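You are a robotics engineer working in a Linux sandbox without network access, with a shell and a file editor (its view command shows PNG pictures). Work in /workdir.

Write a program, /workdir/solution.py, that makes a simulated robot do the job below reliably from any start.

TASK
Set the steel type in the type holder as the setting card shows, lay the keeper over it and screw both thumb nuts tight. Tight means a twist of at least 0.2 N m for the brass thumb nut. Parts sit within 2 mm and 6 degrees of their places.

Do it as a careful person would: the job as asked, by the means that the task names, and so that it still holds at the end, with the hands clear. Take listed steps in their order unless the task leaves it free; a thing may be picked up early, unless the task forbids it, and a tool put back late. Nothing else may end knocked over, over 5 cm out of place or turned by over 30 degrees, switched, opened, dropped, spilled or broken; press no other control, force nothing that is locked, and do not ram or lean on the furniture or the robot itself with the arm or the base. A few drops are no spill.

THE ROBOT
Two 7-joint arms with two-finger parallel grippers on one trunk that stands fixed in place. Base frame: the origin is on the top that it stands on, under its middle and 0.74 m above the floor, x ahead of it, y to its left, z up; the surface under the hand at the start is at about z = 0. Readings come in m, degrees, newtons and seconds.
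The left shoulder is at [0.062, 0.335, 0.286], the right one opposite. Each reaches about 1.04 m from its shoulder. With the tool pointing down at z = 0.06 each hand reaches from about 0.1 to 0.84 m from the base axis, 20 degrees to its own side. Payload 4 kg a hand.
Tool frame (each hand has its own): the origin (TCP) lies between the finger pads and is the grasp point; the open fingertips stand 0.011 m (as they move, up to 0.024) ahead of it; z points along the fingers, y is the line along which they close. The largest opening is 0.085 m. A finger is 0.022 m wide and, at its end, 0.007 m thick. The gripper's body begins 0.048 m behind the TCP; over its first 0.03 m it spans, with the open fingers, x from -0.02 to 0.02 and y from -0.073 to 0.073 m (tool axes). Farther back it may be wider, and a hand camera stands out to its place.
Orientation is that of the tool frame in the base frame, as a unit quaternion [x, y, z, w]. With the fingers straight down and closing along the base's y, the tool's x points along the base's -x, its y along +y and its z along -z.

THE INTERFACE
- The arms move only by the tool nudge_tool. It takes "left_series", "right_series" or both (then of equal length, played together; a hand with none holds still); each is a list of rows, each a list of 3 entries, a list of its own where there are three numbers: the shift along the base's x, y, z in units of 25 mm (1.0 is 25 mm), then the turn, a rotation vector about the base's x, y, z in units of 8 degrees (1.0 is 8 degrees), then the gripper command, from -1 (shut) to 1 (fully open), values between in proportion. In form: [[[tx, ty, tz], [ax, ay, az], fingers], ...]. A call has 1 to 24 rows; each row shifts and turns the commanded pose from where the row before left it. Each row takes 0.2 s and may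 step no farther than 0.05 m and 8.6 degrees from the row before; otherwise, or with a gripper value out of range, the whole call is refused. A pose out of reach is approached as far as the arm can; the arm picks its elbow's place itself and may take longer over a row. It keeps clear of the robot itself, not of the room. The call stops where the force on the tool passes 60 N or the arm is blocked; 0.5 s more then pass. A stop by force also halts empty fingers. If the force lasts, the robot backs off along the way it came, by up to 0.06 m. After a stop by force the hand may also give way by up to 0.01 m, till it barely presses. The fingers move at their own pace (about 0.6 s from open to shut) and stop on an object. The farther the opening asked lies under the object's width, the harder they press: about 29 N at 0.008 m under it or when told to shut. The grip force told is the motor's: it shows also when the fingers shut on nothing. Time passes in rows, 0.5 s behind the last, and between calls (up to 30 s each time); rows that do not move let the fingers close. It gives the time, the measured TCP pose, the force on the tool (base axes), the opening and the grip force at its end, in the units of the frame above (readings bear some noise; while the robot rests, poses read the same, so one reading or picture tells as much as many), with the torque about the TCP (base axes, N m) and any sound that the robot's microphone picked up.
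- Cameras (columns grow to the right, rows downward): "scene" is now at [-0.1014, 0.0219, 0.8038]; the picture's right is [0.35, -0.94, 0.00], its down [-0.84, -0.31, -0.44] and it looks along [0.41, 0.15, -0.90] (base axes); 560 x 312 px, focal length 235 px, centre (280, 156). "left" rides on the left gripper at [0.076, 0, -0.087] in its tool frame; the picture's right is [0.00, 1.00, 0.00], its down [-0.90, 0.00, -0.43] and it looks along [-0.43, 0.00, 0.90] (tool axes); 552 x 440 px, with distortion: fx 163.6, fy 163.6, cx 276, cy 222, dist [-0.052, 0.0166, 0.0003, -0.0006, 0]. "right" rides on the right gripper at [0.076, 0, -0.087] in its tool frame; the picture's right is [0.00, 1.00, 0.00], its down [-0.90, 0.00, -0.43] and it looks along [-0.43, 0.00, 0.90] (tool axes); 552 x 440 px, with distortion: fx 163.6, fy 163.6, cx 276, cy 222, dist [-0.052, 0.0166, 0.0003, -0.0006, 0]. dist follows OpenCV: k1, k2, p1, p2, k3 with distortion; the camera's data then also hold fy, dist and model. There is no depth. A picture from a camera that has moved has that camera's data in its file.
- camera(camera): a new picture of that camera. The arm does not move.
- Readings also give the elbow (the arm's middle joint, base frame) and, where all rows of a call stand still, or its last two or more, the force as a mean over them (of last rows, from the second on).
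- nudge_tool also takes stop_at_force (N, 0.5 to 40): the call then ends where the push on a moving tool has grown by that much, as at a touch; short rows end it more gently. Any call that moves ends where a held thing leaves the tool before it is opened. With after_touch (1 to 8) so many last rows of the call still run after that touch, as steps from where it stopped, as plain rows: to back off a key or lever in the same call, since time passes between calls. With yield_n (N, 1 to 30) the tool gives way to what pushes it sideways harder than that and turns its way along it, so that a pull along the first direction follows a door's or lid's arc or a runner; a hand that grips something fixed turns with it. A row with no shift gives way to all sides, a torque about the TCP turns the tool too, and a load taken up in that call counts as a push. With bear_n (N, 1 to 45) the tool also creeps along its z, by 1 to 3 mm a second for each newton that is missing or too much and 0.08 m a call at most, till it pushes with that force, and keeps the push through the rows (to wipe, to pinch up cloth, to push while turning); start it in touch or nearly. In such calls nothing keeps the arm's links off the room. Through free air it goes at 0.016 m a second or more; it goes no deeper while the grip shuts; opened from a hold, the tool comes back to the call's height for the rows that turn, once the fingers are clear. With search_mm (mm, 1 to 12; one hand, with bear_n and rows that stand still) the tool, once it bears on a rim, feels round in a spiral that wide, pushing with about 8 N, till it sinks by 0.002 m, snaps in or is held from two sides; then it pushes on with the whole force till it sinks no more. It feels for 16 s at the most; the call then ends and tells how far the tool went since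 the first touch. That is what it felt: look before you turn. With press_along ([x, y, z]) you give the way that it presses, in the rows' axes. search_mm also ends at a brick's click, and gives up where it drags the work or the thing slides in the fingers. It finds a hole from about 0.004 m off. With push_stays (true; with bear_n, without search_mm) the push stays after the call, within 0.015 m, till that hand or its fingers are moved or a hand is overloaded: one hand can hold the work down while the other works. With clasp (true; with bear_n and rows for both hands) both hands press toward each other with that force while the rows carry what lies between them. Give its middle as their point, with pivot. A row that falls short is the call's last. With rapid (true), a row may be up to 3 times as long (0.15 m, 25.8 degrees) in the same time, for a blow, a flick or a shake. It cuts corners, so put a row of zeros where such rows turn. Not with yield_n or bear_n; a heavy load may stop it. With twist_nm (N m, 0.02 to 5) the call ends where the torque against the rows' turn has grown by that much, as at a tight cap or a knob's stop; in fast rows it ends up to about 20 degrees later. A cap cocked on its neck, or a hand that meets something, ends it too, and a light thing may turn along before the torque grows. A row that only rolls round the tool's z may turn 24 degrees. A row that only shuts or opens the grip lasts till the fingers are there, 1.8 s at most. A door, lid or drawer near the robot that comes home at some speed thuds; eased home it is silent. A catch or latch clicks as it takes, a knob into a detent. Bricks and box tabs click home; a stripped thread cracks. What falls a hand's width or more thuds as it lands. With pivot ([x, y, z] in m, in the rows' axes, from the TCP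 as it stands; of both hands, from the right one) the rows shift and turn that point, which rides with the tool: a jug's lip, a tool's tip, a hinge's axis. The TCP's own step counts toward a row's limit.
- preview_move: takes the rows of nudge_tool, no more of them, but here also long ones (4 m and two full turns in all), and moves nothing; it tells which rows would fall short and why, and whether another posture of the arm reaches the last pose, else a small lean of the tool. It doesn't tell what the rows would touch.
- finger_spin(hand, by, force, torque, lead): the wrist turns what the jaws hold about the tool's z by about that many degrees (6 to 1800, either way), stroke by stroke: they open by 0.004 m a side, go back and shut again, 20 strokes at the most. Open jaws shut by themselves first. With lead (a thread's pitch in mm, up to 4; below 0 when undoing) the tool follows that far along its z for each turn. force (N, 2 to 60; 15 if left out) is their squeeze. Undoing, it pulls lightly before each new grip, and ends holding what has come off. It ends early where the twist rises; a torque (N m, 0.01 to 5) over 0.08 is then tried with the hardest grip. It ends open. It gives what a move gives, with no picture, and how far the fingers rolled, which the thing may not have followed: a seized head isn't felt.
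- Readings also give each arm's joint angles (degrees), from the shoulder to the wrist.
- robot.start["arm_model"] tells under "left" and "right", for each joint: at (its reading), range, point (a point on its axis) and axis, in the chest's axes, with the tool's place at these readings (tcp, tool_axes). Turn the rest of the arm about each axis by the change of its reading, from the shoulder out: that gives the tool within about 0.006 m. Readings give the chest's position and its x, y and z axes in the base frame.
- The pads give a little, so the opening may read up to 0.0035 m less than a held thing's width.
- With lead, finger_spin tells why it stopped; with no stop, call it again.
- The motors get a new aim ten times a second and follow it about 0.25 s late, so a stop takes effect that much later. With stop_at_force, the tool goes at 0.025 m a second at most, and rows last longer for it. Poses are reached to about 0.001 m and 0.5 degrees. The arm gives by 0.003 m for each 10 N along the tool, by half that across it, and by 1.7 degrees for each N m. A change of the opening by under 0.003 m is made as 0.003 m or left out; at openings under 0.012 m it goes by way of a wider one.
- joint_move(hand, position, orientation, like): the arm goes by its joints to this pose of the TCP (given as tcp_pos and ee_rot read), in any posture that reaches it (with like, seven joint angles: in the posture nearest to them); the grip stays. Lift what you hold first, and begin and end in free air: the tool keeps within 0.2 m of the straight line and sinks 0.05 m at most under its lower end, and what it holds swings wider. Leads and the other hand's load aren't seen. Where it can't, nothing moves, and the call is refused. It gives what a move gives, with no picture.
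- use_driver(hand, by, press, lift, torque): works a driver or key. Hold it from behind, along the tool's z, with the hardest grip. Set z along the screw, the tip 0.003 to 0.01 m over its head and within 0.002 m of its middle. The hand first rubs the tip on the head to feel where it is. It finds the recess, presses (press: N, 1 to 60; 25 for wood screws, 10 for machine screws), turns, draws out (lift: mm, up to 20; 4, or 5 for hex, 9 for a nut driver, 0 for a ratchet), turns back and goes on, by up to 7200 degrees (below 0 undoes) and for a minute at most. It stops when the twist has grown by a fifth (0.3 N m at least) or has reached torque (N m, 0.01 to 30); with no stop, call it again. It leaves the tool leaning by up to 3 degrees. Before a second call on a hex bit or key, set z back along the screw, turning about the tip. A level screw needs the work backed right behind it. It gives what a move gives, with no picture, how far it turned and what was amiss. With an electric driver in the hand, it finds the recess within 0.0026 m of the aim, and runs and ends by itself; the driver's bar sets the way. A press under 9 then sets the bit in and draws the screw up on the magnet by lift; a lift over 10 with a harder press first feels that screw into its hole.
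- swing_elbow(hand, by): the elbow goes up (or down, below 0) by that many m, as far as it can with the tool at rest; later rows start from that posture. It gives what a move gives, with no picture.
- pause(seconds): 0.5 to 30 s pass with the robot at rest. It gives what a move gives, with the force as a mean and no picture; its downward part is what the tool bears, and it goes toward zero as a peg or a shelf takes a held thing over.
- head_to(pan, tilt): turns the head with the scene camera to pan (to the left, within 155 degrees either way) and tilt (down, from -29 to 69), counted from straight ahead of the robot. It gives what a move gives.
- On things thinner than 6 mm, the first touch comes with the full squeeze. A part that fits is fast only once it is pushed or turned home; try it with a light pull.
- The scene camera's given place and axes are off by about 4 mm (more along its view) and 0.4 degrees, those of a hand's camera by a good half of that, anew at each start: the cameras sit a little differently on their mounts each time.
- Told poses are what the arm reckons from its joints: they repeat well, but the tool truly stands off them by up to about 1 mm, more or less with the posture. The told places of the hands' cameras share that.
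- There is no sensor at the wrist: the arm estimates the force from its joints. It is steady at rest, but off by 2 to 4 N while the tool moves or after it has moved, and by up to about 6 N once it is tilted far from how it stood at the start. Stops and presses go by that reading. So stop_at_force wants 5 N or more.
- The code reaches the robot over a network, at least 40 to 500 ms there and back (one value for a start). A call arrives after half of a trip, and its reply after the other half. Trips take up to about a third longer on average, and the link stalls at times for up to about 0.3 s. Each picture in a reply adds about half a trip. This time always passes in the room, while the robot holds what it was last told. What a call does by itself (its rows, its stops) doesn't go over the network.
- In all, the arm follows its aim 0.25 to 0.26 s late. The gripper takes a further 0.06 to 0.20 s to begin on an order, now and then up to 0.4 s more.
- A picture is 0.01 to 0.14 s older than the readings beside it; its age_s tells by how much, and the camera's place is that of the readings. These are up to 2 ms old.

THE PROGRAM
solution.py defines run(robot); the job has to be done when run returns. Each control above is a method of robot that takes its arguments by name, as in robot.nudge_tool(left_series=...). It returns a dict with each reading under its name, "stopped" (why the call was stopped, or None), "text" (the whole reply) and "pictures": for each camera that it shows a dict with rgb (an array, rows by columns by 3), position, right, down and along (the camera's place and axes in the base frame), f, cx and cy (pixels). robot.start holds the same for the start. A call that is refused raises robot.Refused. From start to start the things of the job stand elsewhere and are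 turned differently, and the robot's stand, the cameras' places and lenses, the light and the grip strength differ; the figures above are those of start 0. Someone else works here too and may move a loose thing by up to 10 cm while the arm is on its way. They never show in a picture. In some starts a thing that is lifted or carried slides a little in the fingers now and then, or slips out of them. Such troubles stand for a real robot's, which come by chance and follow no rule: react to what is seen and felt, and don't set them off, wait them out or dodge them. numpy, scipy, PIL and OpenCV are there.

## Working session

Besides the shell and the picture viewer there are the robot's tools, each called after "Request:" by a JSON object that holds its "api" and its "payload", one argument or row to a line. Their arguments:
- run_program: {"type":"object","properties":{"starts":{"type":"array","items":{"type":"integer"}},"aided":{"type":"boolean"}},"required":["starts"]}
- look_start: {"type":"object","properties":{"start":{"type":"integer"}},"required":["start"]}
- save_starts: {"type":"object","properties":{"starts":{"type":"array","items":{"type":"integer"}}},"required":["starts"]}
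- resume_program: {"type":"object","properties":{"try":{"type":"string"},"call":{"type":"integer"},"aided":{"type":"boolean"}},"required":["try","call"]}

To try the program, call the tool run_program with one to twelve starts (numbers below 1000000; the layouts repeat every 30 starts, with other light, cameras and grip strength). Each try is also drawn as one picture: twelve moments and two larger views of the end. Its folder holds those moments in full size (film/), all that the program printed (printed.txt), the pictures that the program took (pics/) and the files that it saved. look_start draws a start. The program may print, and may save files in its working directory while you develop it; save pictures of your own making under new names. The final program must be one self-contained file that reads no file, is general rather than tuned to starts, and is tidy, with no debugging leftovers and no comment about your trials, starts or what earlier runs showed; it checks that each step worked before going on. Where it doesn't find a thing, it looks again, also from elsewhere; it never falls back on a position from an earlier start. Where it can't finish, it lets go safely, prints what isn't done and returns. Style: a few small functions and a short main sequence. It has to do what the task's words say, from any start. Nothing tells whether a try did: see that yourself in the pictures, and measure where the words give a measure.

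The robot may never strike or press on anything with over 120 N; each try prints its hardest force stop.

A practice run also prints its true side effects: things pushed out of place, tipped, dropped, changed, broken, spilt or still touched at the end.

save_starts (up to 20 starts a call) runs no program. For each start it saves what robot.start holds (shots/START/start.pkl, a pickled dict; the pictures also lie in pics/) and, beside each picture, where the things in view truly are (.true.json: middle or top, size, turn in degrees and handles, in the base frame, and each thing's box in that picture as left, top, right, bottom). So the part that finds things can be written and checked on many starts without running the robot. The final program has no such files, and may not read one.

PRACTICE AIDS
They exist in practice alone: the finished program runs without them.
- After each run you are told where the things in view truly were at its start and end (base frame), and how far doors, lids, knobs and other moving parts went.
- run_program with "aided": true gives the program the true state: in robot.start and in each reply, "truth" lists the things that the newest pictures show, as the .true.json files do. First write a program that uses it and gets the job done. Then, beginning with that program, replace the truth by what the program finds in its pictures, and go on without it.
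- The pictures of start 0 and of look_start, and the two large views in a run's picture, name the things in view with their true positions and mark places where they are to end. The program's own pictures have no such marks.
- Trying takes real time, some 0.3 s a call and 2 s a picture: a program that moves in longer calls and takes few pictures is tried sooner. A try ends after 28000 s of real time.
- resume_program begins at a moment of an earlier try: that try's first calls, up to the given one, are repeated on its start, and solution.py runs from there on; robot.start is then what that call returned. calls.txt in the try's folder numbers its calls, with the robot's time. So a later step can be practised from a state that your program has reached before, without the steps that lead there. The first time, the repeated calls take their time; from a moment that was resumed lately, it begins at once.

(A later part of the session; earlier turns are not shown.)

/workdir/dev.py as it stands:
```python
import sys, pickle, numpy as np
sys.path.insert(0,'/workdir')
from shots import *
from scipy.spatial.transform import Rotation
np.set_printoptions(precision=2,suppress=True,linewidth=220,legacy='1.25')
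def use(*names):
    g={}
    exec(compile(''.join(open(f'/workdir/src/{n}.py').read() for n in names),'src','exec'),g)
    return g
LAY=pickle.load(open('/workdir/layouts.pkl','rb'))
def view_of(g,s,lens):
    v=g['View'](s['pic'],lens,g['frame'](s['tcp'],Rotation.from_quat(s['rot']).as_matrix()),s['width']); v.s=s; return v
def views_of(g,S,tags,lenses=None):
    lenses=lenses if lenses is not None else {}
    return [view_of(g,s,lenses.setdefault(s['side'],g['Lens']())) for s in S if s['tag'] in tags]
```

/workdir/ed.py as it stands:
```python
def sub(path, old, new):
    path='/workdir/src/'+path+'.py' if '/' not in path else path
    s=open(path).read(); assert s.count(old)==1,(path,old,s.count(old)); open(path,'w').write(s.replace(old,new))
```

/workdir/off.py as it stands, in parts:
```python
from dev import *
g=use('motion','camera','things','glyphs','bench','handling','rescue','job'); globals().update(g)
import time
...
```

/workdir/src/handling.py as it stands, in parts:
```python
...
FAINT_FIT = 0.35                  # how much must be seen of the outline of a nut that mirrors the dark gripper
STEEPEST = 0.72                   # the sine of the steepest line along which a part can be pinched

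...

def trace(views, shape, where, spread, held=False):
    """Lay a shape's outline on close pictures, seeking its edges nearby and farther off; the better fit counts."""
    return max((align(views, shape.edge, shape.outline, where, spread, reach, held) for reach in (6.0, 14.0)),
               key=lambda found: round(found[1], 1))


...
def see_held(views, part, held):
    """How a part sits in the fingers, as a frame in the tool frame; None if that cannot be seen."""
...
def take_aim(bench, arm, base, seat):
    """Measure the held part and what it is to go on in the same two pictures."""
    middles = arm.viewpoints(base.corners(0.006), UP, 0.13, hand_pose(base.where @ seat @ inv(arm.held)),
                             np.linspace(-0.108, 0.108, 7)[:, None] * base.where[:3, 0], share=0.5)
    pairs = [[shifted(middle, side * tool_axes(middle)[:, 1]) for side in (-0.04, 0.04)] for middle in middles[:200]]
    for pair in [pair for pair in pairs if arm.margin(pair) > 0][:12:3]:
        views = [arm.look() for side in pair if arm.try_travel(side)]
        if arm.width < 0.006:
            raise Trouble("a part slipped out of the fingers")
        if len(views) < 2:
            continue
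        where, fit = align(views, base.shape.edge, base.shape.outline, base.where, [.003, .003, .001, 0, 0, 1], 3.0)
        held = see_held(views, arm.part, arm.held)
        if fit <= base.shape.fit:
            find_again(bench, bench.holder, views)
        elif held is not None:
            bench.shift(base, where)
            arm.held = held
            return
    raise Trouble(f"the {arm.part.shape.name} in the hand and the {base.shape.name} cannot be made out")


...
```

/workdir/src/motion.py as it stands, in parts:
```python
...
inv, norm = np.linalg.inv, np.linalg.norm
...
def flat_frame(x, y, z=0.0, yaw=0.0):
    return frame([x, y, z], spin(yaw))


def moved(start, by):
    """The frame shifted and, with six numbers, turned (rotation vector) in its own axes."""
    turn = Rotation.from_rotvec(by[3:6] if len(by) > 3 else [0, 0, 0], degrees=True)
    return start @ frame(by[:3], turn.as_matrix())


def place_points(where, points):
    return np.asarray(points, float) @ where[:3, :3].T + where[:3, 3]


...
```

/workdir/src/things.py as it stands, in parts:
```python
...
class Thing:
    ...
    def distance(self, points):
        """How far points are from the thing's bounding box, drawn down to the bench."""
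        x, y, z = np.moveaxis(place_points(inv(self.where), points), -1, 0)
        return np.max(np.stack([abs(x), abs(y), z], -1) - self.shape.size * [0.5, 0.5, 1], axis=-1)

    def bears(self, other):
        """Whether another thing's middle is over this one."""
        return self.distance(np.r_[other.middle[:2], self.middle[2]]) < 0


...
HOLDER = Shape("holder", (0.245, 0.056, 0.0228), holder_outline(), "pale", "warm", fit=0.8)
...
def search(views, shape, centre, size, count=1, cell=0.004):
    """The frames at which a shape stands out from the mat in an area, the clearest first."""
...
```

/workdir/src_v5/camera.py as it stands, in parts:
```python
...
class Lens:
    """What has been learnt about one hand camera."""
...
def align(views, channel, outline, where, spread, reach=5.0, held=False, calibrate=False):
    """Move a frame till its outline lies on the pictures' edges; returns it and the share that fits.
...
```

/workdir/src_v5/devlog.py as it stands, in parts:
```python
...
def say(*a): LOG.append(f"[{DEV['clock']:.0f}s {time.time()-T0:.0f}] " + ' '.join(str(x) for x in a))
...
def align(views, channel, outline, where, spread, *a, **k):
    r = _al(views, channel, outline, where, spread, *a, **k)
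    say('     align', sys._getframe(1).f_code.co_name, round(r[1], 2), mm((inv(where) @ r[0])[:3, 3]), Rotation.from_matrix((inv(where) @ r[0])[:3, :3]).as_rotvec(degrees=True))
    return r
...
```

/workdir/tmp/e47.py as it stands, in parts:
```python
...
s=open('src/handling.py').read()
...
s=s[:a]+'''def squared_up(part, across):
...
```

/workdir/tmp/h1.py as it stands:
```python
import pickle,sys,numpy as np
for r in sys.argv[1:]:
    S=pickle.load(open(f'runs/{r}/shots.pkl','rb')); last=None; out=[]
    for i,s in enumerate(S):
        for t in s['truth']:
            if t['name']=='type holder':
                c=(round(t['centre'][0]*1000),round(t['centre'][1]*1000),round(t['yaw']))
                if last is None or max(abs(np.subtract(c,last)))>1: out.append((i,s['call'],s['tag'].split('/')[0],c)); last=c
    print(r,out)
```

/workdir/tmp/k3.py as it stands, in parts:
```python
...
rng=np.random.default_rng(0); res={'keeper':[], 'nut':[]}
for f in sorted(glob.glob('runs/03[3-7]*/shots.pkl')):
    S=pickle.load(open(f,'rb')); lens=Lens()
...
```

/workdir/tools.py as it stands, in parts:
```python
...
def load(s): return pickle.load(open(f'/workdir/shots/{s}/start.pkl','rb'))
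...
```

```bash
cd /workdir && cat > tmp/e53.py <<'E'
from ed import sub
sub('handling','''def trace(views, shape, where, spread, held=False):
    """Lay a shape's outline on close pictures, seeking its edges nearby and farther off; the better fit counts."""
    return max((align(views, shape.edge, shape.outline, where, spread, reach, held) for reach in (6.0, 14.0)),
               key=lambda found: round(found[1], 1))
''','''def trace(views, shape, where, spread, held=False, hidden_by=()):
    """Like align, for close pictures: the shape's edges are sought farther off if they fit clearly better there."""
    outline = shape.outline
    for other in hidden_by:
        outline = outline[other.distance(place_points(where, outline[:, :3])) > 0.008]
    fits = {reach: align(views, shape.edge, outline, where, spread, reach, held) for reach in (3.0, 7.0, 14.0)}
    return fits[max(fits, key=lambda reach: fits[reach][1] - 0.005 * reach)]
''')
sub('handling','''        where, fit = align(views, base.shape.edge, base.shape.outline, base.where, [.003, .003, .001, 0, 0, 1], 3.0)
        held = see_held(views, arm.part, arm.held)
        if fit <= base.shape.fit:
''','''        where, fit = trace(views, base.shape, base.where, [0.003, 0.003, 0.001, 0, 0, 1],
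                           hidden_by=[nut for nut in bench.nuts if base.bears(nut)])
        held = see_held(views, arm.part, arm.held)
        if fit <= max(base.shape.fit, AIM_FIT):
''')
sub('handling','''STEEPEST = 0.72 ''','''AIM_FIT = 0.72                    # and of the outline of what a part is to be set on
STEEPEST = 0.72 ''')
sub('devlog','''say('     align', sys._getframe(1).f_code.co_name, round''','''say('     align', sys._getframe(3 if sys._getframe(1).f_code.co_name == '<dictcomp>' else 1).f_code.co_name, round''')
E
./py tmp/e53.py; ./py tmp/k3.py; cat > tmp/k6.py <<'E'
from off import *
import glob,re
rng=np.random.default_rng(0); out=[]
for f in sorted(glob.glob('runs/038*/log.txt')):
    S=pickle.load(open(f.replace('log.txt','shots.pkl'),'rb'))
    for l in open(f):
        m=re.search(r'aim shot (\d+).*base type holder err',l)
        if not m: continue
        i=int(m[1]); lens=Lens(); s=S[i]
        lens.mount=s['mount']; lens.mat=s['mat']; V=[view_of(g,S[j],lens) for j in (i-1,i)]
        t=[t for t in s['truth'] if t['name']=='type holder'][0]; w0=flat_frame(*t['centre'][:2],0,t['yaw']); sp=[.003,.003,.001,0,0,1]
        ref,f0=align(V,'warm',HOLDER.outline,w0,sp,3.); ref[2,3]=0; ref,f0=align(V,'warm',HOLDER.outline,ref,sp,3.); z=ref.copy(); z[2,3]=0
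        for d in (0.0005,.003,.007):
            a=rng.uniform(0,6.3); r,fit=trace(V,HOLDER,moved(z,[d*np.cos(a),d*np.sin(a),0]),sp); e=norm((r-ref)[:2,3])*1000
            out.append((d,e,fit,f0))
            if e>.8 or fit<=.8: print(f[5:17],i,d,round(e,1),round(fit,2),round(f0,2))
print(len(out))
E
./py tmp/k6.py
```

```text
keeper 162 none 0 bad 10
   [3.   0.9  0.73] ('runs/033_start14/shots.pkl', 59)
   [6.54 0.86 0.73] ('runs/033_start14/shots.pkl', 59)
   [4.08 0.96 0.73] ('runs/033_start14/shots.pkl', 59)
   [5.78 0.93 0.73] ('runs/033_start14/shots.pkl', 59)
   [2.74 0.89 0.73] ('runs/033_start14/shots.pkl', 59)
   [4.07 1.1  0.69] ('runs/035_start12/shots.pkl', 9)
   [5.08 1.54 0.69] ('runs/035_start12/shots.pkl', 9)
   [2.71 1.49 0.69] ('runs/035_start12/shots.pkl', 9)
   [6.39 2.92 0.73] ('runs/037_start1/shots.pkl', 31)
   [3.99 1.67 0.72] ('runs/037_start3/shots.pkl', 14)
nut 348 none 0 bad 0
038_start108 61 0.007 0.8 0.87 0.87
375
```

```bash
cd /workdir && ./build.sh devlog.py
```

```text
1841 solution.py
```

Request:
{"api": "run_program", "payload": {
  "starts": [105,112,113,114,115,116,117,118,119,120,121,122],
  "aided": true
}}

```text
start 105: the program ran to its end; ended at 1186 s after 619 calls; force stops 0; side effects: none; picture: runs/039_start105/film.png
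truly, at the start (base frame, m): figure seven type middle [0.186, 0.412, 0.025], turned -104.0 degrees; dash type middle [0.171, 0.35, 0.025], turned -104.0 degrees; letter k type middle [0.163, 0.319, 0.025], turned -104.0 degrees; figure two type middle [0.24, 0.382, 0.025], turned -104.0 degrees; letter p type middle [0.225, 0.32, 0.025], turned -104.0 degrees; figure three type middle [0.118, -0.142, 0.025], turned -81.0 degrees; figure five type middle [0.123, -0.174, 0.025], turned -81.0 degrees; letter l type middle [0.128, -0.205, 0.025], turned -81.0 degrees; figure seven type middle [0.174, -0.116, 0.025], turned -81.0 degrees; figure four type middle [0.185, -0.18, 0.025], turned -81.0 degrees; type keeper middle [0.276, 0.125, 0.02], turned -86.0 degrees; brass thumb nut middle [0.325, 0.357, 0.008], turned -116.0 degrees; brass thumb nut middle [0.334, -0.082, 0.008], turned -125.0 degrees; setting card middle [0.486, 0.325, 0.133], turned -86.0 degrees; type holder leaflet middle [0.528, -0.124, 0.133], turned -86.0 degrees; figure one type middle [0.233, 0.351, 0.025], turned -104.0 degrees
truly, at the end (base frame, m): figure seven type middle [0.194, 0.186, 0.027], turned -90.0 degrees; dash type middle [0.194, 0.122, 0.027], turned -91.0 degrees; letter k type middle [0.195, 0.202, 0.027], turned -90.0 degrees; figure two type middle [0.194, 0.138, 0.027], turned -90.0 degrees; letter p type middle [0.194, 0.058, 0.027], turned -90.0 degrees; figure three type middle [0.194, 0.17, 0.027], turned -90.0 degrees; figure five type middle [0.194, 0.154, 0.027], turned -90.0 degrees; letter l type middle [0.194, 0.074, 0.027], turned -90.0 degrees; figure seven type middle [0.194, 0.106, 0.027], turned -90.0 degrees; figure four type middle [0.194, 0.09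, 0.027], turned -90.0 degrees; type keeper middle [0.195, 0.131, 0.039], turned -90.0 degrees; brass thumb nut middle [0.194, 0.024, 0.049], turned -178.0 degrees; brass thumb nut middle [0.195, 0.236, 0.049], turned -42.0 degrees; outer plate middle [0.162, -0.807, 0.02], turned -90.0 degrees; push-on clip middle [0.217, -0.807, 0.019], turned -90.0 degrees; outer plate middle [0.272, -0.807, 0.02], turned -90.0 degrees

start 112: the program ran to its end; ended at 1227 s after 600 calls; force stops 0; side effects: none; picture: runs/039_start112/film.png
truly, at the start (base frame, m): dash type middle [0.173, 0.022, 0.025], turned -60.0 degrees; letter k type middle [0.189, -0.005, 0.025], turned -60.0 degrees; figure two type middle [0.201, 0.094, 0.025], turned -60.0 degrees; letter p type middle [0.233, 0.039, 0.025], turned -60.0 degrees; figure three type middle [0.218, -0.445, 0.025], turned -56.0 degrees; figure five type middle [0.236, -0.472, 0.025], turned -56.0 degrees; letter l type middle [0.254, -0.498, 0.025], turned -56.0 degrees; figure seven type middle [0.258, -0.398, 0.025], turned -56.0 degrees; figure four type middle [0.294, -0.451, 0.025], turned -56.0 degrees; type keeper middle [0.379, -0.172, 0.02], turned -108.0 degrees; brass thumb nut middle [0.38, 0.035, 0.008], turned -108.0 degrees; brass thumb nut middle [0.413, -0.348, 0.008], turned -107.0 degrees; type holder leaflet middle [0.566, -0.497, 0.133], turned -93.0 degrees; setting card middle [0.588, -0.014, 0.133], turned -94.0 degrees; letter f type middle [0.276, -0.425, 0.025], turned -56.0 degrees; type block middle [0.251, -0.442, 0.008], turned -56.0 degrees
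truly, at the end (base frame, m): figure seven type middle [0.245, -0.193, 0.027], turned -90.0 degrees; dash type middle [0.245, -0.177, 0.027], turned -90.0 degrees; letter k type middle [0.245, -0.097, 0.027], turned -90.0 degrees; figure two type middle [0.245, -0.161, 0.027], turned -90.0 degrees; letter p type middle [0.245, -0.241, 0.027], turned -90.0 degrees; figure three type middle [0.245, -0.129, 0.027], turned -90.0 degrees; figure five type middle [0.245, -0.145, 0.027], turned -90.0 degrees; letter l type middle [0.245, -0.225, 0.027], turned -91.0 degrees; figure seven type middle [0.245, -0.113, 0.027], turned -90.0 degrees; figure four type middle [0.245, -0.209, 0.027], turned -90.0 degrees; type keeper middle [0.245, -0.169, 0.039], turned -90.0 degrees; brass thumb nut middle [0.245, -0.275, 0.049], turned -100.0 degrees; brass thumb nut middle [0.245, -0.063, 0.049], turned -44.0 degrees; letter r type middle [0.2, -0.419, 0.025], turned -56.0 degrees; type block middle [0.251, -0.441, 0.008], turned -56.0 degrees; letter f type middle [0.276, -0.425, 0.025], turned -56.0 degrees

start 113: the program ran to its end; ended at 1087 s after 592 calls; force stops 0; side effects: none; picture: runs/039_start113/film.png
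truly, at the start (base frame, m): figure seven type middle [0.23, 0.452, 0.025], turned -92.0 degrees; dash type middle [0.228, 0.388, 0.025], turned -92.0 degrees; letter k type middle [0.227, 0.356, 0.025], turned -92.0 degrees; figure two type middle [0.289, 0.434, 0.025], turned -92.0 degrees; letter p type middle [0.287, 0.37, 0.025], turned -92.0 degrees; figure seven type middle [0.164, -0.017, 0.025], turned -94.0 degrees; type keeper middle [0.333, 0.121, 0.02], turned -99.0 degrees; brass thumb nut middle [0.363, 0.327, 0.008], turned -84.0 degrees; brass thumb nut middle [0.251, -0.058, 0.008], turned -70.0 degrees; setting card middle [0.514, 0.327, 0.133], turned -96.0 degrees; keeper rest middle [0.333, 0.121, 0.009], turned -99.0 degrees; type holder middle [0.245, 0.13, 0.027], turned -90.0 degrees; figure one type middle [0.288, 0.402, 0.025], turned -92.0 degrees; type block middle [0.258, 0.403, 0.008], turned -92.0 degrees; letter e type middle [0.229, 0.42, 0.025], turned -92.0 degrees; type holder leaflet middle [0.538, -0.262, 0.133], turned -84.0 degrees
truly, at the end (base frame, m): figure seven type middle [0.245, 0.106, 0.027], turned -90.0 degrees; dash type middle [0.245, 0.122, 0.027], turned -90.0 degrees; letter k type middle [0.245, 0.202, 0.027], turned -90.0 degrees; figure two type middle [0.245, 0.138, 0.027], turned -90.0 degrees; letter p type middle [0.245, 0.058, 0.027], turned -90.0 degrees; figure three type middle [0.245, 0.17, 0.027], turned -90.0 degrees; figure five type middle [0.245, 0.154, 0.027], turned -92.0 degrees; letter l type middle [0.245, 0.074, 0.027], turned -90.0 degrees; figure seven type middle [0.245, 0.186, 0.027], turned -90.0 degrees; figure four type middle [0.245, 0.09, 0.027], turned -90.0 degrees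; type keeper middle [0.245, 0.13, 0.039], turned -90.0 degrees; brass thumb nut middle [0.245, 0.024, 0.049], turned -102.0 degrees; brass thumb nut middle [0.245, 0.236, 0.049], turned -7.0 degrees; outer plate middle [0.212, -0.807, 0.02], turned -90.0 degrees; push-on clip middle [0.267, -0.807, 0.019], turned -90.0 degrees; outer plate middle [0.322, -0.807, 0.02], turned -90.0 degrees

start 114: the program ran to its end; ended at 1273 s after 719 calls; force stops 0; side effects: none; picture: runs/039_start114/film.png
truly, at the start (base frame, m): figure seven type middle [0.206, 0.473, 0.025], turned -120.0 degrees; dash type middle [0.174, 0.417, 0.025], turned -120.0 degrees; letter k type middle [0.158, 0.389, 0.025], turned -120.0 degrees; figure two type middle [0.25, 0.429, 0.025], turned -120.0 degrees; letter p type middle [0.218, 0.374, 0.025], turned -120.0 degrees; figure three type middle [0.198, -0.138, 0.025], turned -102.0 degrees; figure five type middle [0.191, -0.169, 0.025], turned -102.0 degrees; letter l type middle [0.184, -0.201, 0.025], turned -102.0 degrees; figure seven type middle [0.26, -0.135, 0.025], turned -102.0 degrees; figure four type middle [0.246, -0.198, 0.025], turned -102.0 degrees; type keeper middle [0.305, 0.146, 0.02], turned -86.0 degrees; brass thumb nut middle [0.309, 0.302, 0.008], turned -96.0 degrees; brass thumb nut middle [0.322, -0.051, 0.008], turned -62.0 degrees; setting card middle [0.494, 0.256, 0.133], turned -100.0 degrees; type holder leaflet middle [0.493, -0.231, 0.133], turned -87.0 degrees; letter r type middle [0.204, -0.107, 0.025], turned -102.0 degrees
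truly, at the end (base frame, m): figure seven type middle [0.194, 0.195, 0.027], turned -90.0 degrees; dash type middle [0.195, 0.131, 0.027], turned -90.0 degrees; letter k type middle [0.195, 0.211, 0.027], turned -90.0 degrees; figure two type middle [0.194, 0.147, 0.027], turned -90.0 degrees; letter p type middle [0.195, 0.067, 0.027], turned -90.0 degrees; figure three type middle [0.194, 0.179, 0.027], turned -90.0 degrees; figure five type middle [0.195, 0.163, 0.027], turned -90.0 degrees; letter l type middle [0.195, 0.083, 0.027], turned -90.0 degrees; figure seven type middle [0.195, 0.115, 0.027], turned -90.0 degrees; figure four type middle [0.195, 0.099, 0.027], turned -90.0 degrees; type keeper middle [0.195, 0.139, 0.039], turned -90.0 degrees; brass thumb nut middle [0.195, 0.033, 0.049], turned -78.0 degrees; brass thumb nut middle [0.195, 0.245, 0.049], turned 8.0 degrees; outer plate middle [0.162, -0.807, 0.02], turned -90.0 degrees; push-on clip middle [0.217, -0.807, 0.019], turned -90.0 degrees; outer plate middle [0.272, -0.807, 0.02], turned -90.0 degrees

start 115: the program ran to its end; ended at 1493 s after 716 calls; force stops 0; side effects: none; picture: runs/039_start115/film.png
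truly, at the start (base frame, m): figure seven type middle [0.196, 0.482, 0.025], turned -88.0 degrees; dash type middle [0.198, 0.418, 0.025], turned -88.0 degrees; letter k type middle [0.199, 0.386, 0.025], turned -88.0 degrees; figure two type middle [0.256, 0.468, 0.025], turned -88.0 degrees; letter p type middle [0.258, 0.404, 0.025], turned -88.0 degrees; figure three type middle [0.187, -0.09, 0.025], turned -62.0 degrees; figure five type middle [0.202, -0.118, 0.025], turned -62.0 degrees; letter l type middle [0.217, -0.146, 0.025], turned -62.0 degrees; figure seven type middle [0.232, -0.047, 0.025], turned -62.0 degrees; figure four type middle [0.262, -0.104, 0.025], turned -62.0 degrees; type keeper middle [0.397, 0.207, 0.02], turned -90.0 degrees; brass thumb nut middle [0.316, 0.439, 0.008], turned -97.0 degrees; brass thumb nut middle [0.386, 0.003, 0.008], turned -92.0 degrees; figure one type middle [0.257, 0.436, 0.025], turned -88.0 degrees; type holder middle [0.295, 0.18, 0.027], turned -90.0 degrees; setting card middle [0.561, 0.383, 0.133], turned -92.0 degrees
truly, at the end (base frame, m): figure seven type middle [0.293, 0.157, 0.027], turned -93.0 degrees; dash type middle [0.294, 0.173, 0.027], turned -93.0 degrees; letter k type middle [0.298, 0.253, 0.027], turned -93.0 degrees; figure two type middle [0.295, 0.189, 0.027], turned -93.0 degrees; letter p type middle [0.291, 0.109, 0.027], turned -93.0 degrees; figure three type middle [0.296, 0.221, 0.027], turned -93.0 degrees; figure five type middle [0.295, 0.204, 0.027], turned -92.0 degrees; letter l type middle [0.291, 0.125, 0.027], turned -93.0 degrees; figure seven type middle [0.297, 0.237, 0.027], turned -93.0 degrees; figure four type middle [0.292, 0.141, 0.027], turned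 -93.0 degrees; type keeper middle [0.294, 0.18, 0.039], turned -93.0 degrees; brass thumb nut middle [0.289, 0.075, 0.049], turned -104.0 degrees; brass thumb nut middle [0.299, 0.287, 0.049], turned -59.0 degrees; outer plate middle [0.262, -0.757, 0.02], turned -90.0 degrees; push-on clip middle [0.317, -0.757, 0.019], turned -90.0 degrees; inner plate middle [0.262, -0.863, 0.02], turned -90.0 degrees

start 116: the program ran to its end; ended at 2148 s after 1133 calls; force stops 0; side effects: none; picture: runs/039_start116/film.png
truly, at the start (base frame, m): figure seven type middle [0.154, 0.431, 0.025], turned -77.0 degrees; dash type middle [0.168, 0.369, 0.025], turned -77.0 degrees; letter k type middle [0.175, 0.337, 0.025], turned -77.0 degrees; figure two type middle [0.216, 0.429, 0.025], turned -77.0 degrees; letter p type middle [0.23, 0.367, 0.025], turned -77.0 degrees; figure three type middle [0.139, -0.103, 0.025], turned -62.0 degrees; figure five type middle [0.154, -0.131, 0.025], turned -62.0 degrees; letter l type middle [0.17, -0.159, 0.025], turned -62.0 degrees; figure seven type middle [0.184, -0.06, 0.025], turned -62.0 degrees; figure four type middle [0.215, -0.116, 0.025], turned -62.0 degrees; type keeper middle [0.262, 0.176, 0.02], turned -90.0 degrees; brass thumb nut middle [0.302, 0.347, 0.008], turned -98.0 degrees; brass thumb nut middle [0.35, -0.066, 0.008], turned -63.0 degrees; setting card middle [0.496, 0.373, 0.133], turned -75.0 degrees; keeper rest middle [0.262, 0.176, 0.009], turned -90.0 degrees; type holder middle [0.195, 0.13, 0.027], turned -90.0 degrees
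truly, at the end (base frame, m): figure seven type middle [0.195, 0.106, 0.027], turned -89.0 degrees; dash type middle [0.195, 0.122, 0.027], turned -90.0 degrees; letter k type middle [0.195, 0.202, 0.027], turned -90.0 degrees; figure two type middle [0.195, 0.138, 0.027], turned -90.0 degrees; letter p type middle [0.195, 0.058, 0.027], turned -90.0 degrees; figure three type middle [0.196, 0.17, 0.027], turned -90.0 degrees; figure five type middle [0.195, 0.154, 0.027], turned -90.0 degrees; letter l type middle [0.195, 0.074, 0.027], turned -91.0 degrees; figure seven type middle [0.195, 0.186, 0.027], turned -90.0 degrees; figure four type middle [0.195, 0.09, 0.027], turned -90.0 degrees; type keeper middle [0.195, 0.13, 0.039], turned -90.0 degrees; brass thumb nut middle [0.195, 0.236, 0.049], turned -2.0 degrees; brass thumb nut middle [0.195, 0.024, 0.049], turned -45.0 degrees; outer plate middle [0.162, -0.807, 0.02], turned -90.0 degrees; push-on clip middle [0.217, -0.807, 0.019], turned -90.0 degrees; outer plate middle [0.272, -0.807, 0.02], turned -90.0 degrees

start 117: the program ran to its end; ended at 1315 s after 742 calls; force stops 0; side effects: none; picture: runs/039_start117/film.png
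truly, at the start (base frame, m): figure seven type middle [0.184, 0.405, 0.025], turned -100.0 degrees; dash type middle [0.172, 0.342, 0.025], turned -100.0 degrees; letter k type middle [0.166, 0.31, 0.025], turned -100.0 degrees; figure two type middle [0.24, 0.378, 0.025], turned -100.0 degrees; letter p type middle [0.228, 0.315, 0.025], turned -100.0 degrees; letter l type middle [0.118, -0.078, 0.025], turned -77.0 degrees; figure seven type middle [0.158, 0.013, 0.025], turned -77.0 degrees; figure four type middle [0.173, -0.049, 0.025], turned -77.0 degrees; type keeper middle [0.323, 0.137, 0.02], turned -90.0 degrees; brass thumb nut middle [0.347, 0.317, 0.008], turned -64.0 degrees; brass thumb nut middle [0.244, -0.131, 0.008], turned -118.0 degrees; keeper rest middle [0.323, 0.137, 0.009], turned -90.0 degrees; type holder middle [0.245, 0.13, 0.027], turned -90.0 degrees; letter f type middle [0.166, -0.018, 0.025], turned -77.0 degrees; type holder leaflet middle [0.537, -0.195, 0.133], turned -77.0 degrees; type block middle [0.136, -0.025, 0.008], turned -77.0 degrees
truly, at the end (base frame, m): figure seven type middle [0.245, 0.186, 0.027], turned -90.0 degrees; dash type middle [0.245, 0.122, 0.027], turned -90.0 degrees; letter k type middle [0.245, 0.202, 0.027], turned -90.0 degrees; figure two type middle [0.245, 0.137, 0.027], turned -90.0 degrees; letter p type middle [0.245, 0.058, 0.027], turned -90.0 degrees; figure three type middle [0.245, 0.17, 0.027], turned -90.0 degrees; figure five type middle [0.245, 0.154, 0.027], turned -90.0 degrees; letter l type middle [0.245, 0.074, 0.027], turned -90.0 degrees; figure seven type middle [0.245, 0.106, 0.027], turned -90.0 degrees; figure four type middle [0.245, 0.09, 0.027], turned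 -90.0 degrees; type keeper middle [0.245, 0.129, 0.039], turned -90.0 degrees; brass thumb nut middle [0.246, 0.236, 0.049], turned -25.0 degrees; brass thumb nut middle [0.245, 0.024, 0.049], turned -98.0 degrees; outer plate middle [0.212, -0.807, 0.02], turned -90.0 degrees; push-on clip middle [0.267, -0.807, 0.019], turned -90.0 degrees; outer plate middle [0.322, -0.807, 0.02], turned -90.0 degrees

start 118: the program ran to its end; ended at 1394 s after 760 calls; force stops 0; side effects: none; picture: runs/039_start118/film.png
truly, at the start (base frame, m): figure seven type middle [0.181, 0.435, 0.025], turned -76.0 degrees; dash type middle [0.196, 0.373, 0.025], turned -76.0 degrees; letter k type middle [0.204, 0.342, 0.025], turned -76.0 degrees; figure two type middle [0.243, 0.434, 0.025], turned -76.0 degrees; letter p type middle [0.258, 0.372, 0.025], turned -76.0 degrees; figure three type middle [0.174, -0.056, 0.025], turned -71.0 degrees; figure five type middle [0.184, -0.086, 0.025], turned -71.0 degrees; letter l type middle [0.194, -0.116, 0.025], turned -71.0 degrees; figure seven type middle [0.225, -0.021, 0.025], turned -71.0 degrees; figure four type middle [0.246, -0.082, 0.025], turned -71.0 degrees; type keeper middle [0.395, 0.171, 0.02], turned -91.0 degrees; brass thumb nut middle [0.35, 0.401, 0.008], turned -106.0 degrees; brass thumb nut middle [0.327, -0.005, 0.008], turned -116.0 degrees; figure one type middle [0.251, 0.403, 0.025], turned -76.0 degrees; letter f type middle [0.236, -0.052, 0.025], turned -71.0 degrees; keeper rest middle [0.395, 0.171, 0.009], turned -91.0 degrees
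truly, at the end (base frame, m): figure seven type middle [0.295, 0.236, 0.027], turned -90.0 degrees; dash type middle [0.295, 0.172, 0.027], turned -90.0 degrees; letter k type middle [0.295, 0.252, 0.027], turned -90.0 degrees; figure two type middle [0.295, 0.188, 0.027], turned -91.0 degrees; letter p type middle [0.295, 0.108, 0.027], turned -90.0 degrees; figure three type middle [0.295, 0.22, 0.027], turned -90.0 degrees; figure five type middle [0.295, 0.204, 0.027], turned -89.0 degrees; letter l type middle [0.295, 0.124, 0.027], turned -90.0 degrees; figure seven type middle [0.295, 0.156, 0.027], turned -90.0 degrees; figure four type middle [0.295, 0.14, 0.027], turned -91.0 degrees; type keeper middle [0.295, 0.18, 0.039], turned -90.0 degrees; brass thumb nut middle [0.295, 0.074, 0.049], turned -152.0 degrees; brass thumb nut middle [0.295, 0.286, 0.049], turned -78.0 degrees; outer plate middle [0.262, -0.757, 0.02], turned -90.0 degrees; push-on clip middle [0.317, -0.757, 0.019], turned -90.0 degrees; inner plate middle [0.262, -0.863, 0.02], turned -90.0 degrees

start 119: the program ran to its end; ended at 1237 s after 688 calls; force stops 0; side effects: none; picture: runs/039_start119/film.png
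truly, at the start (base frame, m): figure seven type middle [0.182, 0.479, 0.025], turned -109.0 degrees; dash type middle [0.162, 0.418, 0.025], turned -109.0 degrees; letter k type middle [0.151, 0.388, 0.025], turned -109.0 degrees; figure two type middle [0.234, 0.444, 0.025], turned -109.0 degrees; letter p type middle [0.213, 0.384, 0.025], turned -109.0 degrees; figure three type middle [0.198, -0.026, 0.025], turned -129.0 degrees; figure five type middle [0.178, -0.051, 0.025], turned -129.0 degrees; letter l type middle [0.158, -0.076, 0.025], turned -129.0 degrees; figure seven type middle [0.255, -0.051, 0.025], turned -129.0 degrees; figure four type middle [0.215, -0.101, 0.025], turned -129.0 degrees; type keeper middle [0.4, 0.208, 0.02], turned -90.0 degrees; brass thumb nut middle [0.382, 0.377, 0.008], turned -107.0 degrees; brass thumb nut middle [0.416, -0.02, 0.008], turned -116.0 degrees; setting card middle [0.626, 0.378, 0.133], turned -89.0 degrees; type holder leaflet middle [0.555, -0.07, 0.133], turned -91.0 degrees; letter r type middle [0.218, -0.001, 0.025], turned -129.0 degrees
truly, at the end (base frame, m): figure seven type middle [0.295, 0.236, 0.027], turned -90.0 degrees; dash type middle [0.295, 0.172, 0.027], turned -90.0 degrees; letter k type middle [0.295, 0.251, 0.027], turned -90.0 degrees; figure two type middle [0.295, 0.188, 0.027], turned -90.0 degrees; letter p type middle [0.295, 0.108, 0.027], turned -90.0 degrees; figure three type middle [0.295, 0.22, 0.027], turned -90.0 degrees; figure five type middle [0.295, 0.204, 0.027], turned -90.0 degrees; letter l type middle [0.295, 0.123, 0.027], turned -90.0 degrees; figure seven type middle [0.295, 0.156, 0.027], turned -90.0 degrees; figure four type middle [0.295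, 0.14, 0.027], turned -90.0 degrees; type keeper middle [0.295, 0.179, 0.039], turned -90.0 degrees; brass thumb nut middle [0.295, 0.073, 0.049], turned -10.0 degrees; brass thumb nut middle [0.295, 0.285, 0.049], turned -11.0 degrees; outer plate middle [0.262, -0.757, 0.02], turned -90.0 degrees; push-on clip middle [0.317, -0.757, 0.019], turned -90.0 degrees; inner plate middle [0.262, -0.863, 0.02], turned -90.0 degrees

start 120: the program ran to its end; ended at 1092 s after 591 calls; force stops 0; side effects: none; picture: runs/039_start120/film.png
truly, at the start (base frame, m): figure seven type middle [0.204, 0.548, 0.025], turned -74.0 degrees; dash type middle [0.221, 0.487, 0.025], turned -74.0 degrees; letter k type middle [0.23, 0.456, 0.025], turned -74.0 degrees; figure two type middle [0.266, 0.55, 0.025], turned -74.0 degrees; letter p type middle [0.284, 0.488, 0.025], turned -74.0 degrees; figure three type middle [0.185, -0.018, 0.025], turned -110.0 degrees; figure five type middle [0.174, -0.048, 0.025], turned -110.0 degrees; letter l type middle [0.163, -0.078, 0.025], turned -110.0 degrees; figure seven type middle [0.247, -0.023, 0.025], turned -110.0 degrees; figure four type middle [0.225, -0.083, 0.025], turned -110.0 degrees; type keeper middle [0.347, 0.233, 0.02], turned -76.0 degrees; brass thumb nut middle [0.304, 0.391, 0.008], turned -78.0 degrees; brass thumb nut middle [0.345, 0.034, 0.008], turned -97.0 degrees; setting card middle [0.552, 0.366, 0.133], turned -80.0 degrees; figure one type middle [0.275, 0.519, 0.025], turned -74.0 degrees; type holder leaflet middle [0.578, -0.09, 0.133], turned -89.0 degrees
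truly, at the end (base frame, m): dash type middle [0.244, 0.222, 0.027], turned -91.0 degrees; figure two type middle [0.244, 0.238, 0.027], turned -90.0 degrees; letter p type middle [0.244, 0.158, 0.027], turned -90.0 degrees; figure five type middle [0.244, 0.254, 0.027], turned -90.0 degrees; letter l type middle [0.244, 0.174, 0.027], turned -90.0 degrees; figure seven type middle [0.244, 0.206, 0.027], turned -90.0 degrees; figure four type middle [0.244, 0.19, 0.027], turned -91.0 degrees; type keeper middle [0.244, 0.23, 0.039], turned -90.0 degrees; brass thumb nut middle [0.244, 0.124, 0.049], turned -136.0 degrees; brass thumb nut middle [0.245, 0.336, 0.049], turned -13.0 degrees; outer plate middle [0.212, -0.707, 0.02], turned -90.0 degrees; inner plate middle [0.212, -0.813, 0.02], turned -90.0 degrees; push-on clip middle [0.267, -0.707, 0.019], turned -90.0 degrees; inner plate middle [0.267, -0.813, 0.02], turned -90.0 degrees; plate board middle [0.295, -0.76, 0.011], turned -90.0 degrees; outer plate middle [0.322, -0.707, 0.02], turned -90.0 degrees

start 121: the program ran to its end; ended at 1187 s after 627 calls; force stops 0; side effects: none; picture: runs/039_start121/film.png
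truly, at the start (base frame, m): figure seven type middle [0.218, 0.098, 0.025], turned -91.0 degrees; dash type middle [0.217, 0.034, 0.025], turned -91.0 degrees; letter k type middle [0.216, 0.002, 0.025], turned -91.0 degrees; figure two type middle [0.278, 0.081, 0.025], turned -91.0 degrees; letter p type middle [0.277, 0.017, 0.025], turned -91.0 degrees; figure three type middle [0.212, -0.366, 0.025], turned -102.0 degrees; figure five type middle [0.205, -0.397, 0.025], turned -102.0 degrees; letter l type middle [0.199, -0.429, 0.025], turned -102.0 degrees; figure seven type middle [0.274, -0.362, 0.025], turned -102.0 degrees; figure four type middle [0.261, -0.425, 0.025], turned -102.0 degrees; type keeper middle [0.375, -0.177, 0.02], turned -112.0 degrees; brass thumb nut middle [0.374, 0.056, 0.008], turned -82.0 degrees; brass thumb nut middle [0.338, -0.343, 0.008], turned -100.0 degrees; type holder leaflet middle [0.536, -0.543, 0.133], turned -78.0 degrees; setting card middle [0.567, -0.058, 0.133], turned -94.0 degrees; figure one type middle [0.277, 0.049, 0.025], turned -91.0 degrees
truly, at the end (base frame, m): figure seven type middle [0.244, -0.195, 0.027], turned -90.0 degrees; dash type middle [0.245, -0.179, 0.027], turned -90.0 degrees; letter k type middle [0.245, -0.099, 0.027], turned -90.0 degrees; figure two type middle [0.245, -0.162, 0.027], turned -90.0 degrees; letter p type middle [0.244, -0.242, 0.027], turned -90.0 degrees; figure three type middle [0.245, -0.13, 0.027], turned -90.0 degrees; figure five type middle [0.245, -0.146, 0.027], turned -90.0 degrees; letter l type middle [0.244, -0.226, 0.027], turned -90.0 degrees; figure seven type middle [0.245, -0.114, 0.027], turned -90.0 degrees; figure four type middle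 [0.245, -0.21, 0.027], turned -89.0 degrees; type keeper middle [0.245, -0.17, 0.039], turned -90.0 degrees; brass thumb nut middle [0.244, -0.276, 0.049], turned -24.0 degrees; brass thumb nut middle [0.245, -0.064, 0.049], turned 0.0 degrees

start 122: the program ran to its end; ended at 1213 s after 603 calls; force stops 0; side effects: none; picture: runs/039_start122/film.png
truly, at the start (base frame, m): figure seven type middle [0.214, 0.46, 0.025], turned -113.0 degrees; dash type middle [0.19, 0.401, 0.025], turned -113.0 degrees; letter k type middle [0.178, 0.371, 0.025], turned -113.0 degrees; figure two type middle [0.264, 0.422, 0.025], turned -113.0 degrees; letter p type middle [0.239, 0.363, 0.025], turned -113.0 degrees; figure three type middle [0.198, -0.088, 0.025], turned -104.0 degrees; figure five type middle [0.19, -0.119, 0.025], turned -104.0 degrees; letter l type middle [0.182, -0.15, 0.025], turned -104.0 degrees; figure seven type middle [0.26, -0.087, 0.025], turned -104.0 degrees; figure four type middle [0.244, -0.149, 0.025], turned -104.0 degrees; type keeper middle [0.341, 0.125, 0.02], turned -95.0 degrees; brass thumb nut middle [0.361, 0.332, 0.008], turned -70.0 degrees; brass thumb nut middle [0.359, -0.089, 0.008], turned -86.0 degrees; setting card middle [0.523, 0.308, 0.133], turned -90.0 degrees; keeper rest middle [0.341, 0.125, 0.009], turned -95.0 degrees; letter f type middle [0.252, -0.118, 0.025], turned -104.0 degrees
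truly, at the end (base frame, m): figure seven type middle [0.245, 0.106, 0.027], turned -91.0 degrees; dash type middle [0.245, 0.122, 0.027], turned -90.0 degrees; letter k type middle [0.245, 0.202, 0.027], turned -90.0 degrees; figure two type middle [0.245, 0.138, 0.027], turned -90.0 degrees; letter p type middle [0.245, 0.058, 0.027], turned -90.0 degrees; figure three type middle [0.245, 0.17, 0.027], turned -90.0 degrees; figure five type middle [0.245, 0.154, 0.027], turned -90.0 degrees; letter l type middle [0.245, 0.074, 0.027], turned -90.0 degrees; figure seven type middle [0.245, 0.186, 0.027], turned -91.0 degrees; figure four type middle [0.245, 0.09, 0.027], turned -90.0 degrees; type keeper middle [0.245, 0.13, 0.039], turned -90.0 degrees; brass thumb nut middle [0.245, 0.024, 0.049], turned -68.0 degrees; brass thumb nut middle [0.245, 0.236, 0.049], turned -23.0 degrees; outer plate middle [0.212, -0.807, 0.02], turned -90.0 degrees; push-on clip middle [0.267, -0.807, 0.019], turned -90.0 degrees; outer plate middle [0.322, -0.807, 0.02], turned -90.0 degrees
```

```bash
cd /workdir; for s in 105 112 113 114 115 116 117 118 119 120 121 122; do echo $s $(grep -E "TROUBLE|SHORT" runs/039_start$s/log.txt | sed 's/.*TROUBLE//; s/.*SHORT/SHORT/' | cut -c1-60 | tr '\n' ';') search:$(grep -c SEARCHED runs/039_start$s/log.txt); done; grep -E "TROUBLE|LOOKED|put down|closely|== call" runs/039_start116/log.txt | cut -c1-150 | sed -n 1,60p; ./py tmp/h1.py 039_start115
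```

```text
105 search:1
112 SHORT left new insert rows 2 pose [ 0.24 -0.1 0.05 90.05 ;SHORT right try_travel travel rows 27 pose [ 0.17 -0.73 ; search:2
113 search:1
114 a piece of type does not stand in its pocket call 166; the nut is no longer where it was call 541; search:1
115 a part slipped out of the fingers call 355;SHORT left wring new rows 1 pose [ 0.3 0.08 0.07 163.7; search:3
116 a part slipped out of the fingers call 154; no clear way for the right hand call 247; a part slipped out of the fingers call 315; a part slipped out of the fingers call 482; the type is no longer where it was call 761; search:0
117 a part slipped out of the fingers call 112; a part slipped out of the fingers call 235; a part slipped out of the fingers call 301; search:1
118 a part slipped out of the fingers call 323; a part slipped out of the fingers call 608; search:3
119 the nut is no longer where it was call 504; search:2
120 search:3
121 search:0
122 search:1
[127s 93] == call 77 type ('right', 'pick', array([   0.18,    0.34,    0.06, -166.79,   -4.  ]), 'place', array([   0.2 ,    0.2 ,    0.06, -179.96, 
[164s 127] == call 111 type ('right', 'pick', array([  0.18,  -0.06,   0.05, -61.58,   0.  ]), 'place', array([  0.19,   0.19,   0.05, -89.91,  -0.  ]
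[200s 161] == call 143 type ('right', 'pick', array([  0.14,  -0.1 ,   0.05, -61.58,  -4.  ]), 'place', array([  0.19,   0.17,   0.05, -89.96,  -4.  ]
[211s 169] TROUBLE a part slipped out of the fingers call 154
[378s 304]   closely at [140.1, -96.4, 30.0] True shot 38
[378s 304] LOOKED FOR type [134.0, -95.5, 21.7] tilt 90.0 figure three type err [-0.6, -0.0, -0.3] yaw -29.4 tilt 74
[394s 315] TROUBLE no clear way for the right hand call 247
[497s 393]   closely at [143.3, -111.5, 21.7] True shot 45
[497s 393] LOOKED FOR type [134.1, -96.7, 21.2] tilt 76.9 figure three type err [-0.6, -0.8, 3.5] yaw -13.8 tilt 74
[530s 414] == call 301 type ('left', 'pick', array([  0.15,  -0.12,   0.04, 119.06, -40.  ]), 'place', array([  0.33,  -0.26,   0.03, 180.  ,  36.88])
[547s 429] TROUBLE a part slipped out of the fingers call 315
[596s 475]   closely at [350.3, -259.4, 30.0] True shot 51
[596s 475] LOOKED FOR type [364.9, -259.2, 6.3] tilt 90.0 figure three type err [-1.1, -0.7, 0.3] yaw 110.6 tilt 90
[596s 476] == call 347 type None
[596s 476] == call 347 type None
[637s 505] == call 356 type ('left', 'pick', array([ 0.38, -0.26,  0.02,  1.45,  0.  ]), 'place', array([ 0.27, -0.02,  0.02, 45.  , -0.  ]), 'goal', 
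[660s 524]   put down [ 0.27 -0.02  0.07 45.04  0.35]
[711s 569]   closely at [270.0, -20.0, 6.0] True shot 58
[711s 569] LOOKED FOR type [257.5, -34.7, 6.0] tilt 90.0 figure three type err [-0.2, -1.2, -0.0] yaw 19.2 tilt 90
[742s 589] == call 419 type ('right', 'pick', array([   0.28,   -0.01,    0.03, -134.72,  -40.  ]), 'place', array([  0.37,   0.18,   0.03, 180.  ,  5
[768s 610]   put down [  0.37   0.18   0.07 179.57  49.93]
[801s 635]   closely at [390.0, 180.0, 19.0] True shot 64
[801s 635] LOOKED FOR type [390.0, 180.0, 0.0] tilt 0.0 figure three type err [0.0, 0.0, 0.0] yaw 1.0 tilt 0
[806s 637] == call 469 type ('right', 'pick', array([0.39, 0.18, 0.04, 0.  , 0.  ]), 'place', array([  0.2 ,   0.17,   0.05, -89.98,  -0.  ]), 'goal',
[821s 650] TROUBLE a part slipped out of the fingers call 482
[887s 702]   closely at [164.9, 71.3, 30.0] False shot 72
[984s 782]   closely at [183.6, 127.4, 42.3] True shot 82
[984s 782] LOOKED FOR type [183.6, 128.3, 23.0] tilt 0.0 figure three type err [-0.4, -0.7, -0.0] yaw 2.4 tilt 0
[1000s 791] == call 574 type ('right', 'pick', array([  0.18,   0.13,   0.07, -88.58,   0.  ]), 'place', array([  0.19,   0.17,   0.05, -89.87,   0.  
[1035s 821] == call 609 type ('right', 'pick', array([  0.22,   0.42,   0.05, -76.79,  16.  ]), 'place', array([  0.19,   0.13,   0.05, -89.96,  16.  
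[1086s 861] == call 647 type ('left', 'pick', array([   0.18,    0.37,    0.06, -166.79,  -28.  ]), 'place', array([   0.2 ,    0.12,    0.06, -179.96
[1140s 904] == call 685 type ('right', 'pick', array([  0.15,   0.43,   0.05, -76.79,  12.  ]), 'place', array([  0.2 ,   0.1 ,   0.05, -89.97,  12.  
[1180s 936] == call 720 type ('right', 'pick', array([  0.23,   0.36,   0.05, -76.79,   4.  ]), 'place', array([  0.19,   0.06,   0.05, -89.96,   4.  
[1234s 974] == call 758 type ('left', 'pick', array([  0.16,  -0.13,   0.05, 118.52,  -8.  ]), 'place', array([ 0.19,  0.15,  0.05, 90.03, -8.  ]), 'g
[1237s 976] TROUBLE the type is no longer where it was call 761
[1278s 1014]   closely at [154.3, -132.6, 25.0] True shot 110
[1278s 1014] LOOKED FOR type [153.3, -131.4, 8.8] tilt 21.3 figure five type err [-0.2, -1.3, 0.5] yaw 1.8 tilt 22
[1292s 1023] == call 797 type ('left', 'pick', array([  0.16,  -0.14,   0.04, 120.02,  -8.  ]), 'place', array([  0.39,   0.02,   0.04, 180.  ,  13.27
[1319s 1044]   put down [  0.38   0.02   0.08 179.73  13.3 ]
[1357s 1069]   closely at [390.0, 20.0, 19.0] True shot 116
[1357s 1069] LOOKED FOR type [390.0, 20.0, 0.0] tilt 0.0 figure five type err [1.0, -1.0, 0.0] yaw 1.0 tilt 0
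[1382s 1083] == call 856 type ('right', 'pick', array([0.39, 0.02, 0.04, 0.  , 0.  ]), 'place', array([  0.2 ,   0.15,   0.05, -89.98,  -0.  ]), 'goal
[1441s 1125] == call 896 type ('left', 'pick', array([  0.21,  -0.12,   0.05, 118.45,   0.  ]), 'place', array([ 0.19,  0.09,  0.05, 90.04, -0.  ]), '
[1476s 1155] == call 928 type ('left', 'pick', array([  0.17,  -0.16,   0.05, 118.45,   0.  ]), 'place', array([ 0.2 ,  0.07,  0.05, 90.03, -0.  ]), '
[1554s 1213] == call 979 keeper ('right', 'pick', array([  0.26,   0.17,   0.04, -89.68,   0.  ]), 'place', array([  0.2 ,   0.13,   0.05, -89.99,  -0
[1596s 1250] == call 1015 nut None
[1611s 1269] == call 1018 nut ('right', 'pick', array([  0.3 ,   0.34,   0.03, -54.  ,   8.  ]), 'place', array([  0.11,   0.14,   0.03, -54.  ,   8. 
[1636s 1290]   put down [  0.11   0.14   0.08 -54.05   8.57]
[1640s 1293] == call 1041 nut ('right', 'pick', array([   0.11,    0.14,    0.03, -126.  ,    0.  ]), 'place', array([  0.19,   0.23,   0.08, -15.91, 
[1896s 1558] == call 1087 nut ('right', 'pick', array([  0.35,  -0.07,   0.03, -54.  ,   0.  ]), 'place', array([  0.19,   0.02,   0.08, -23.91,  -0. 
039_start115 [(0, 13, 'survey', (295, 180, -90)), (83, 682, 'take_aim', (296, 179, -92))]
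```

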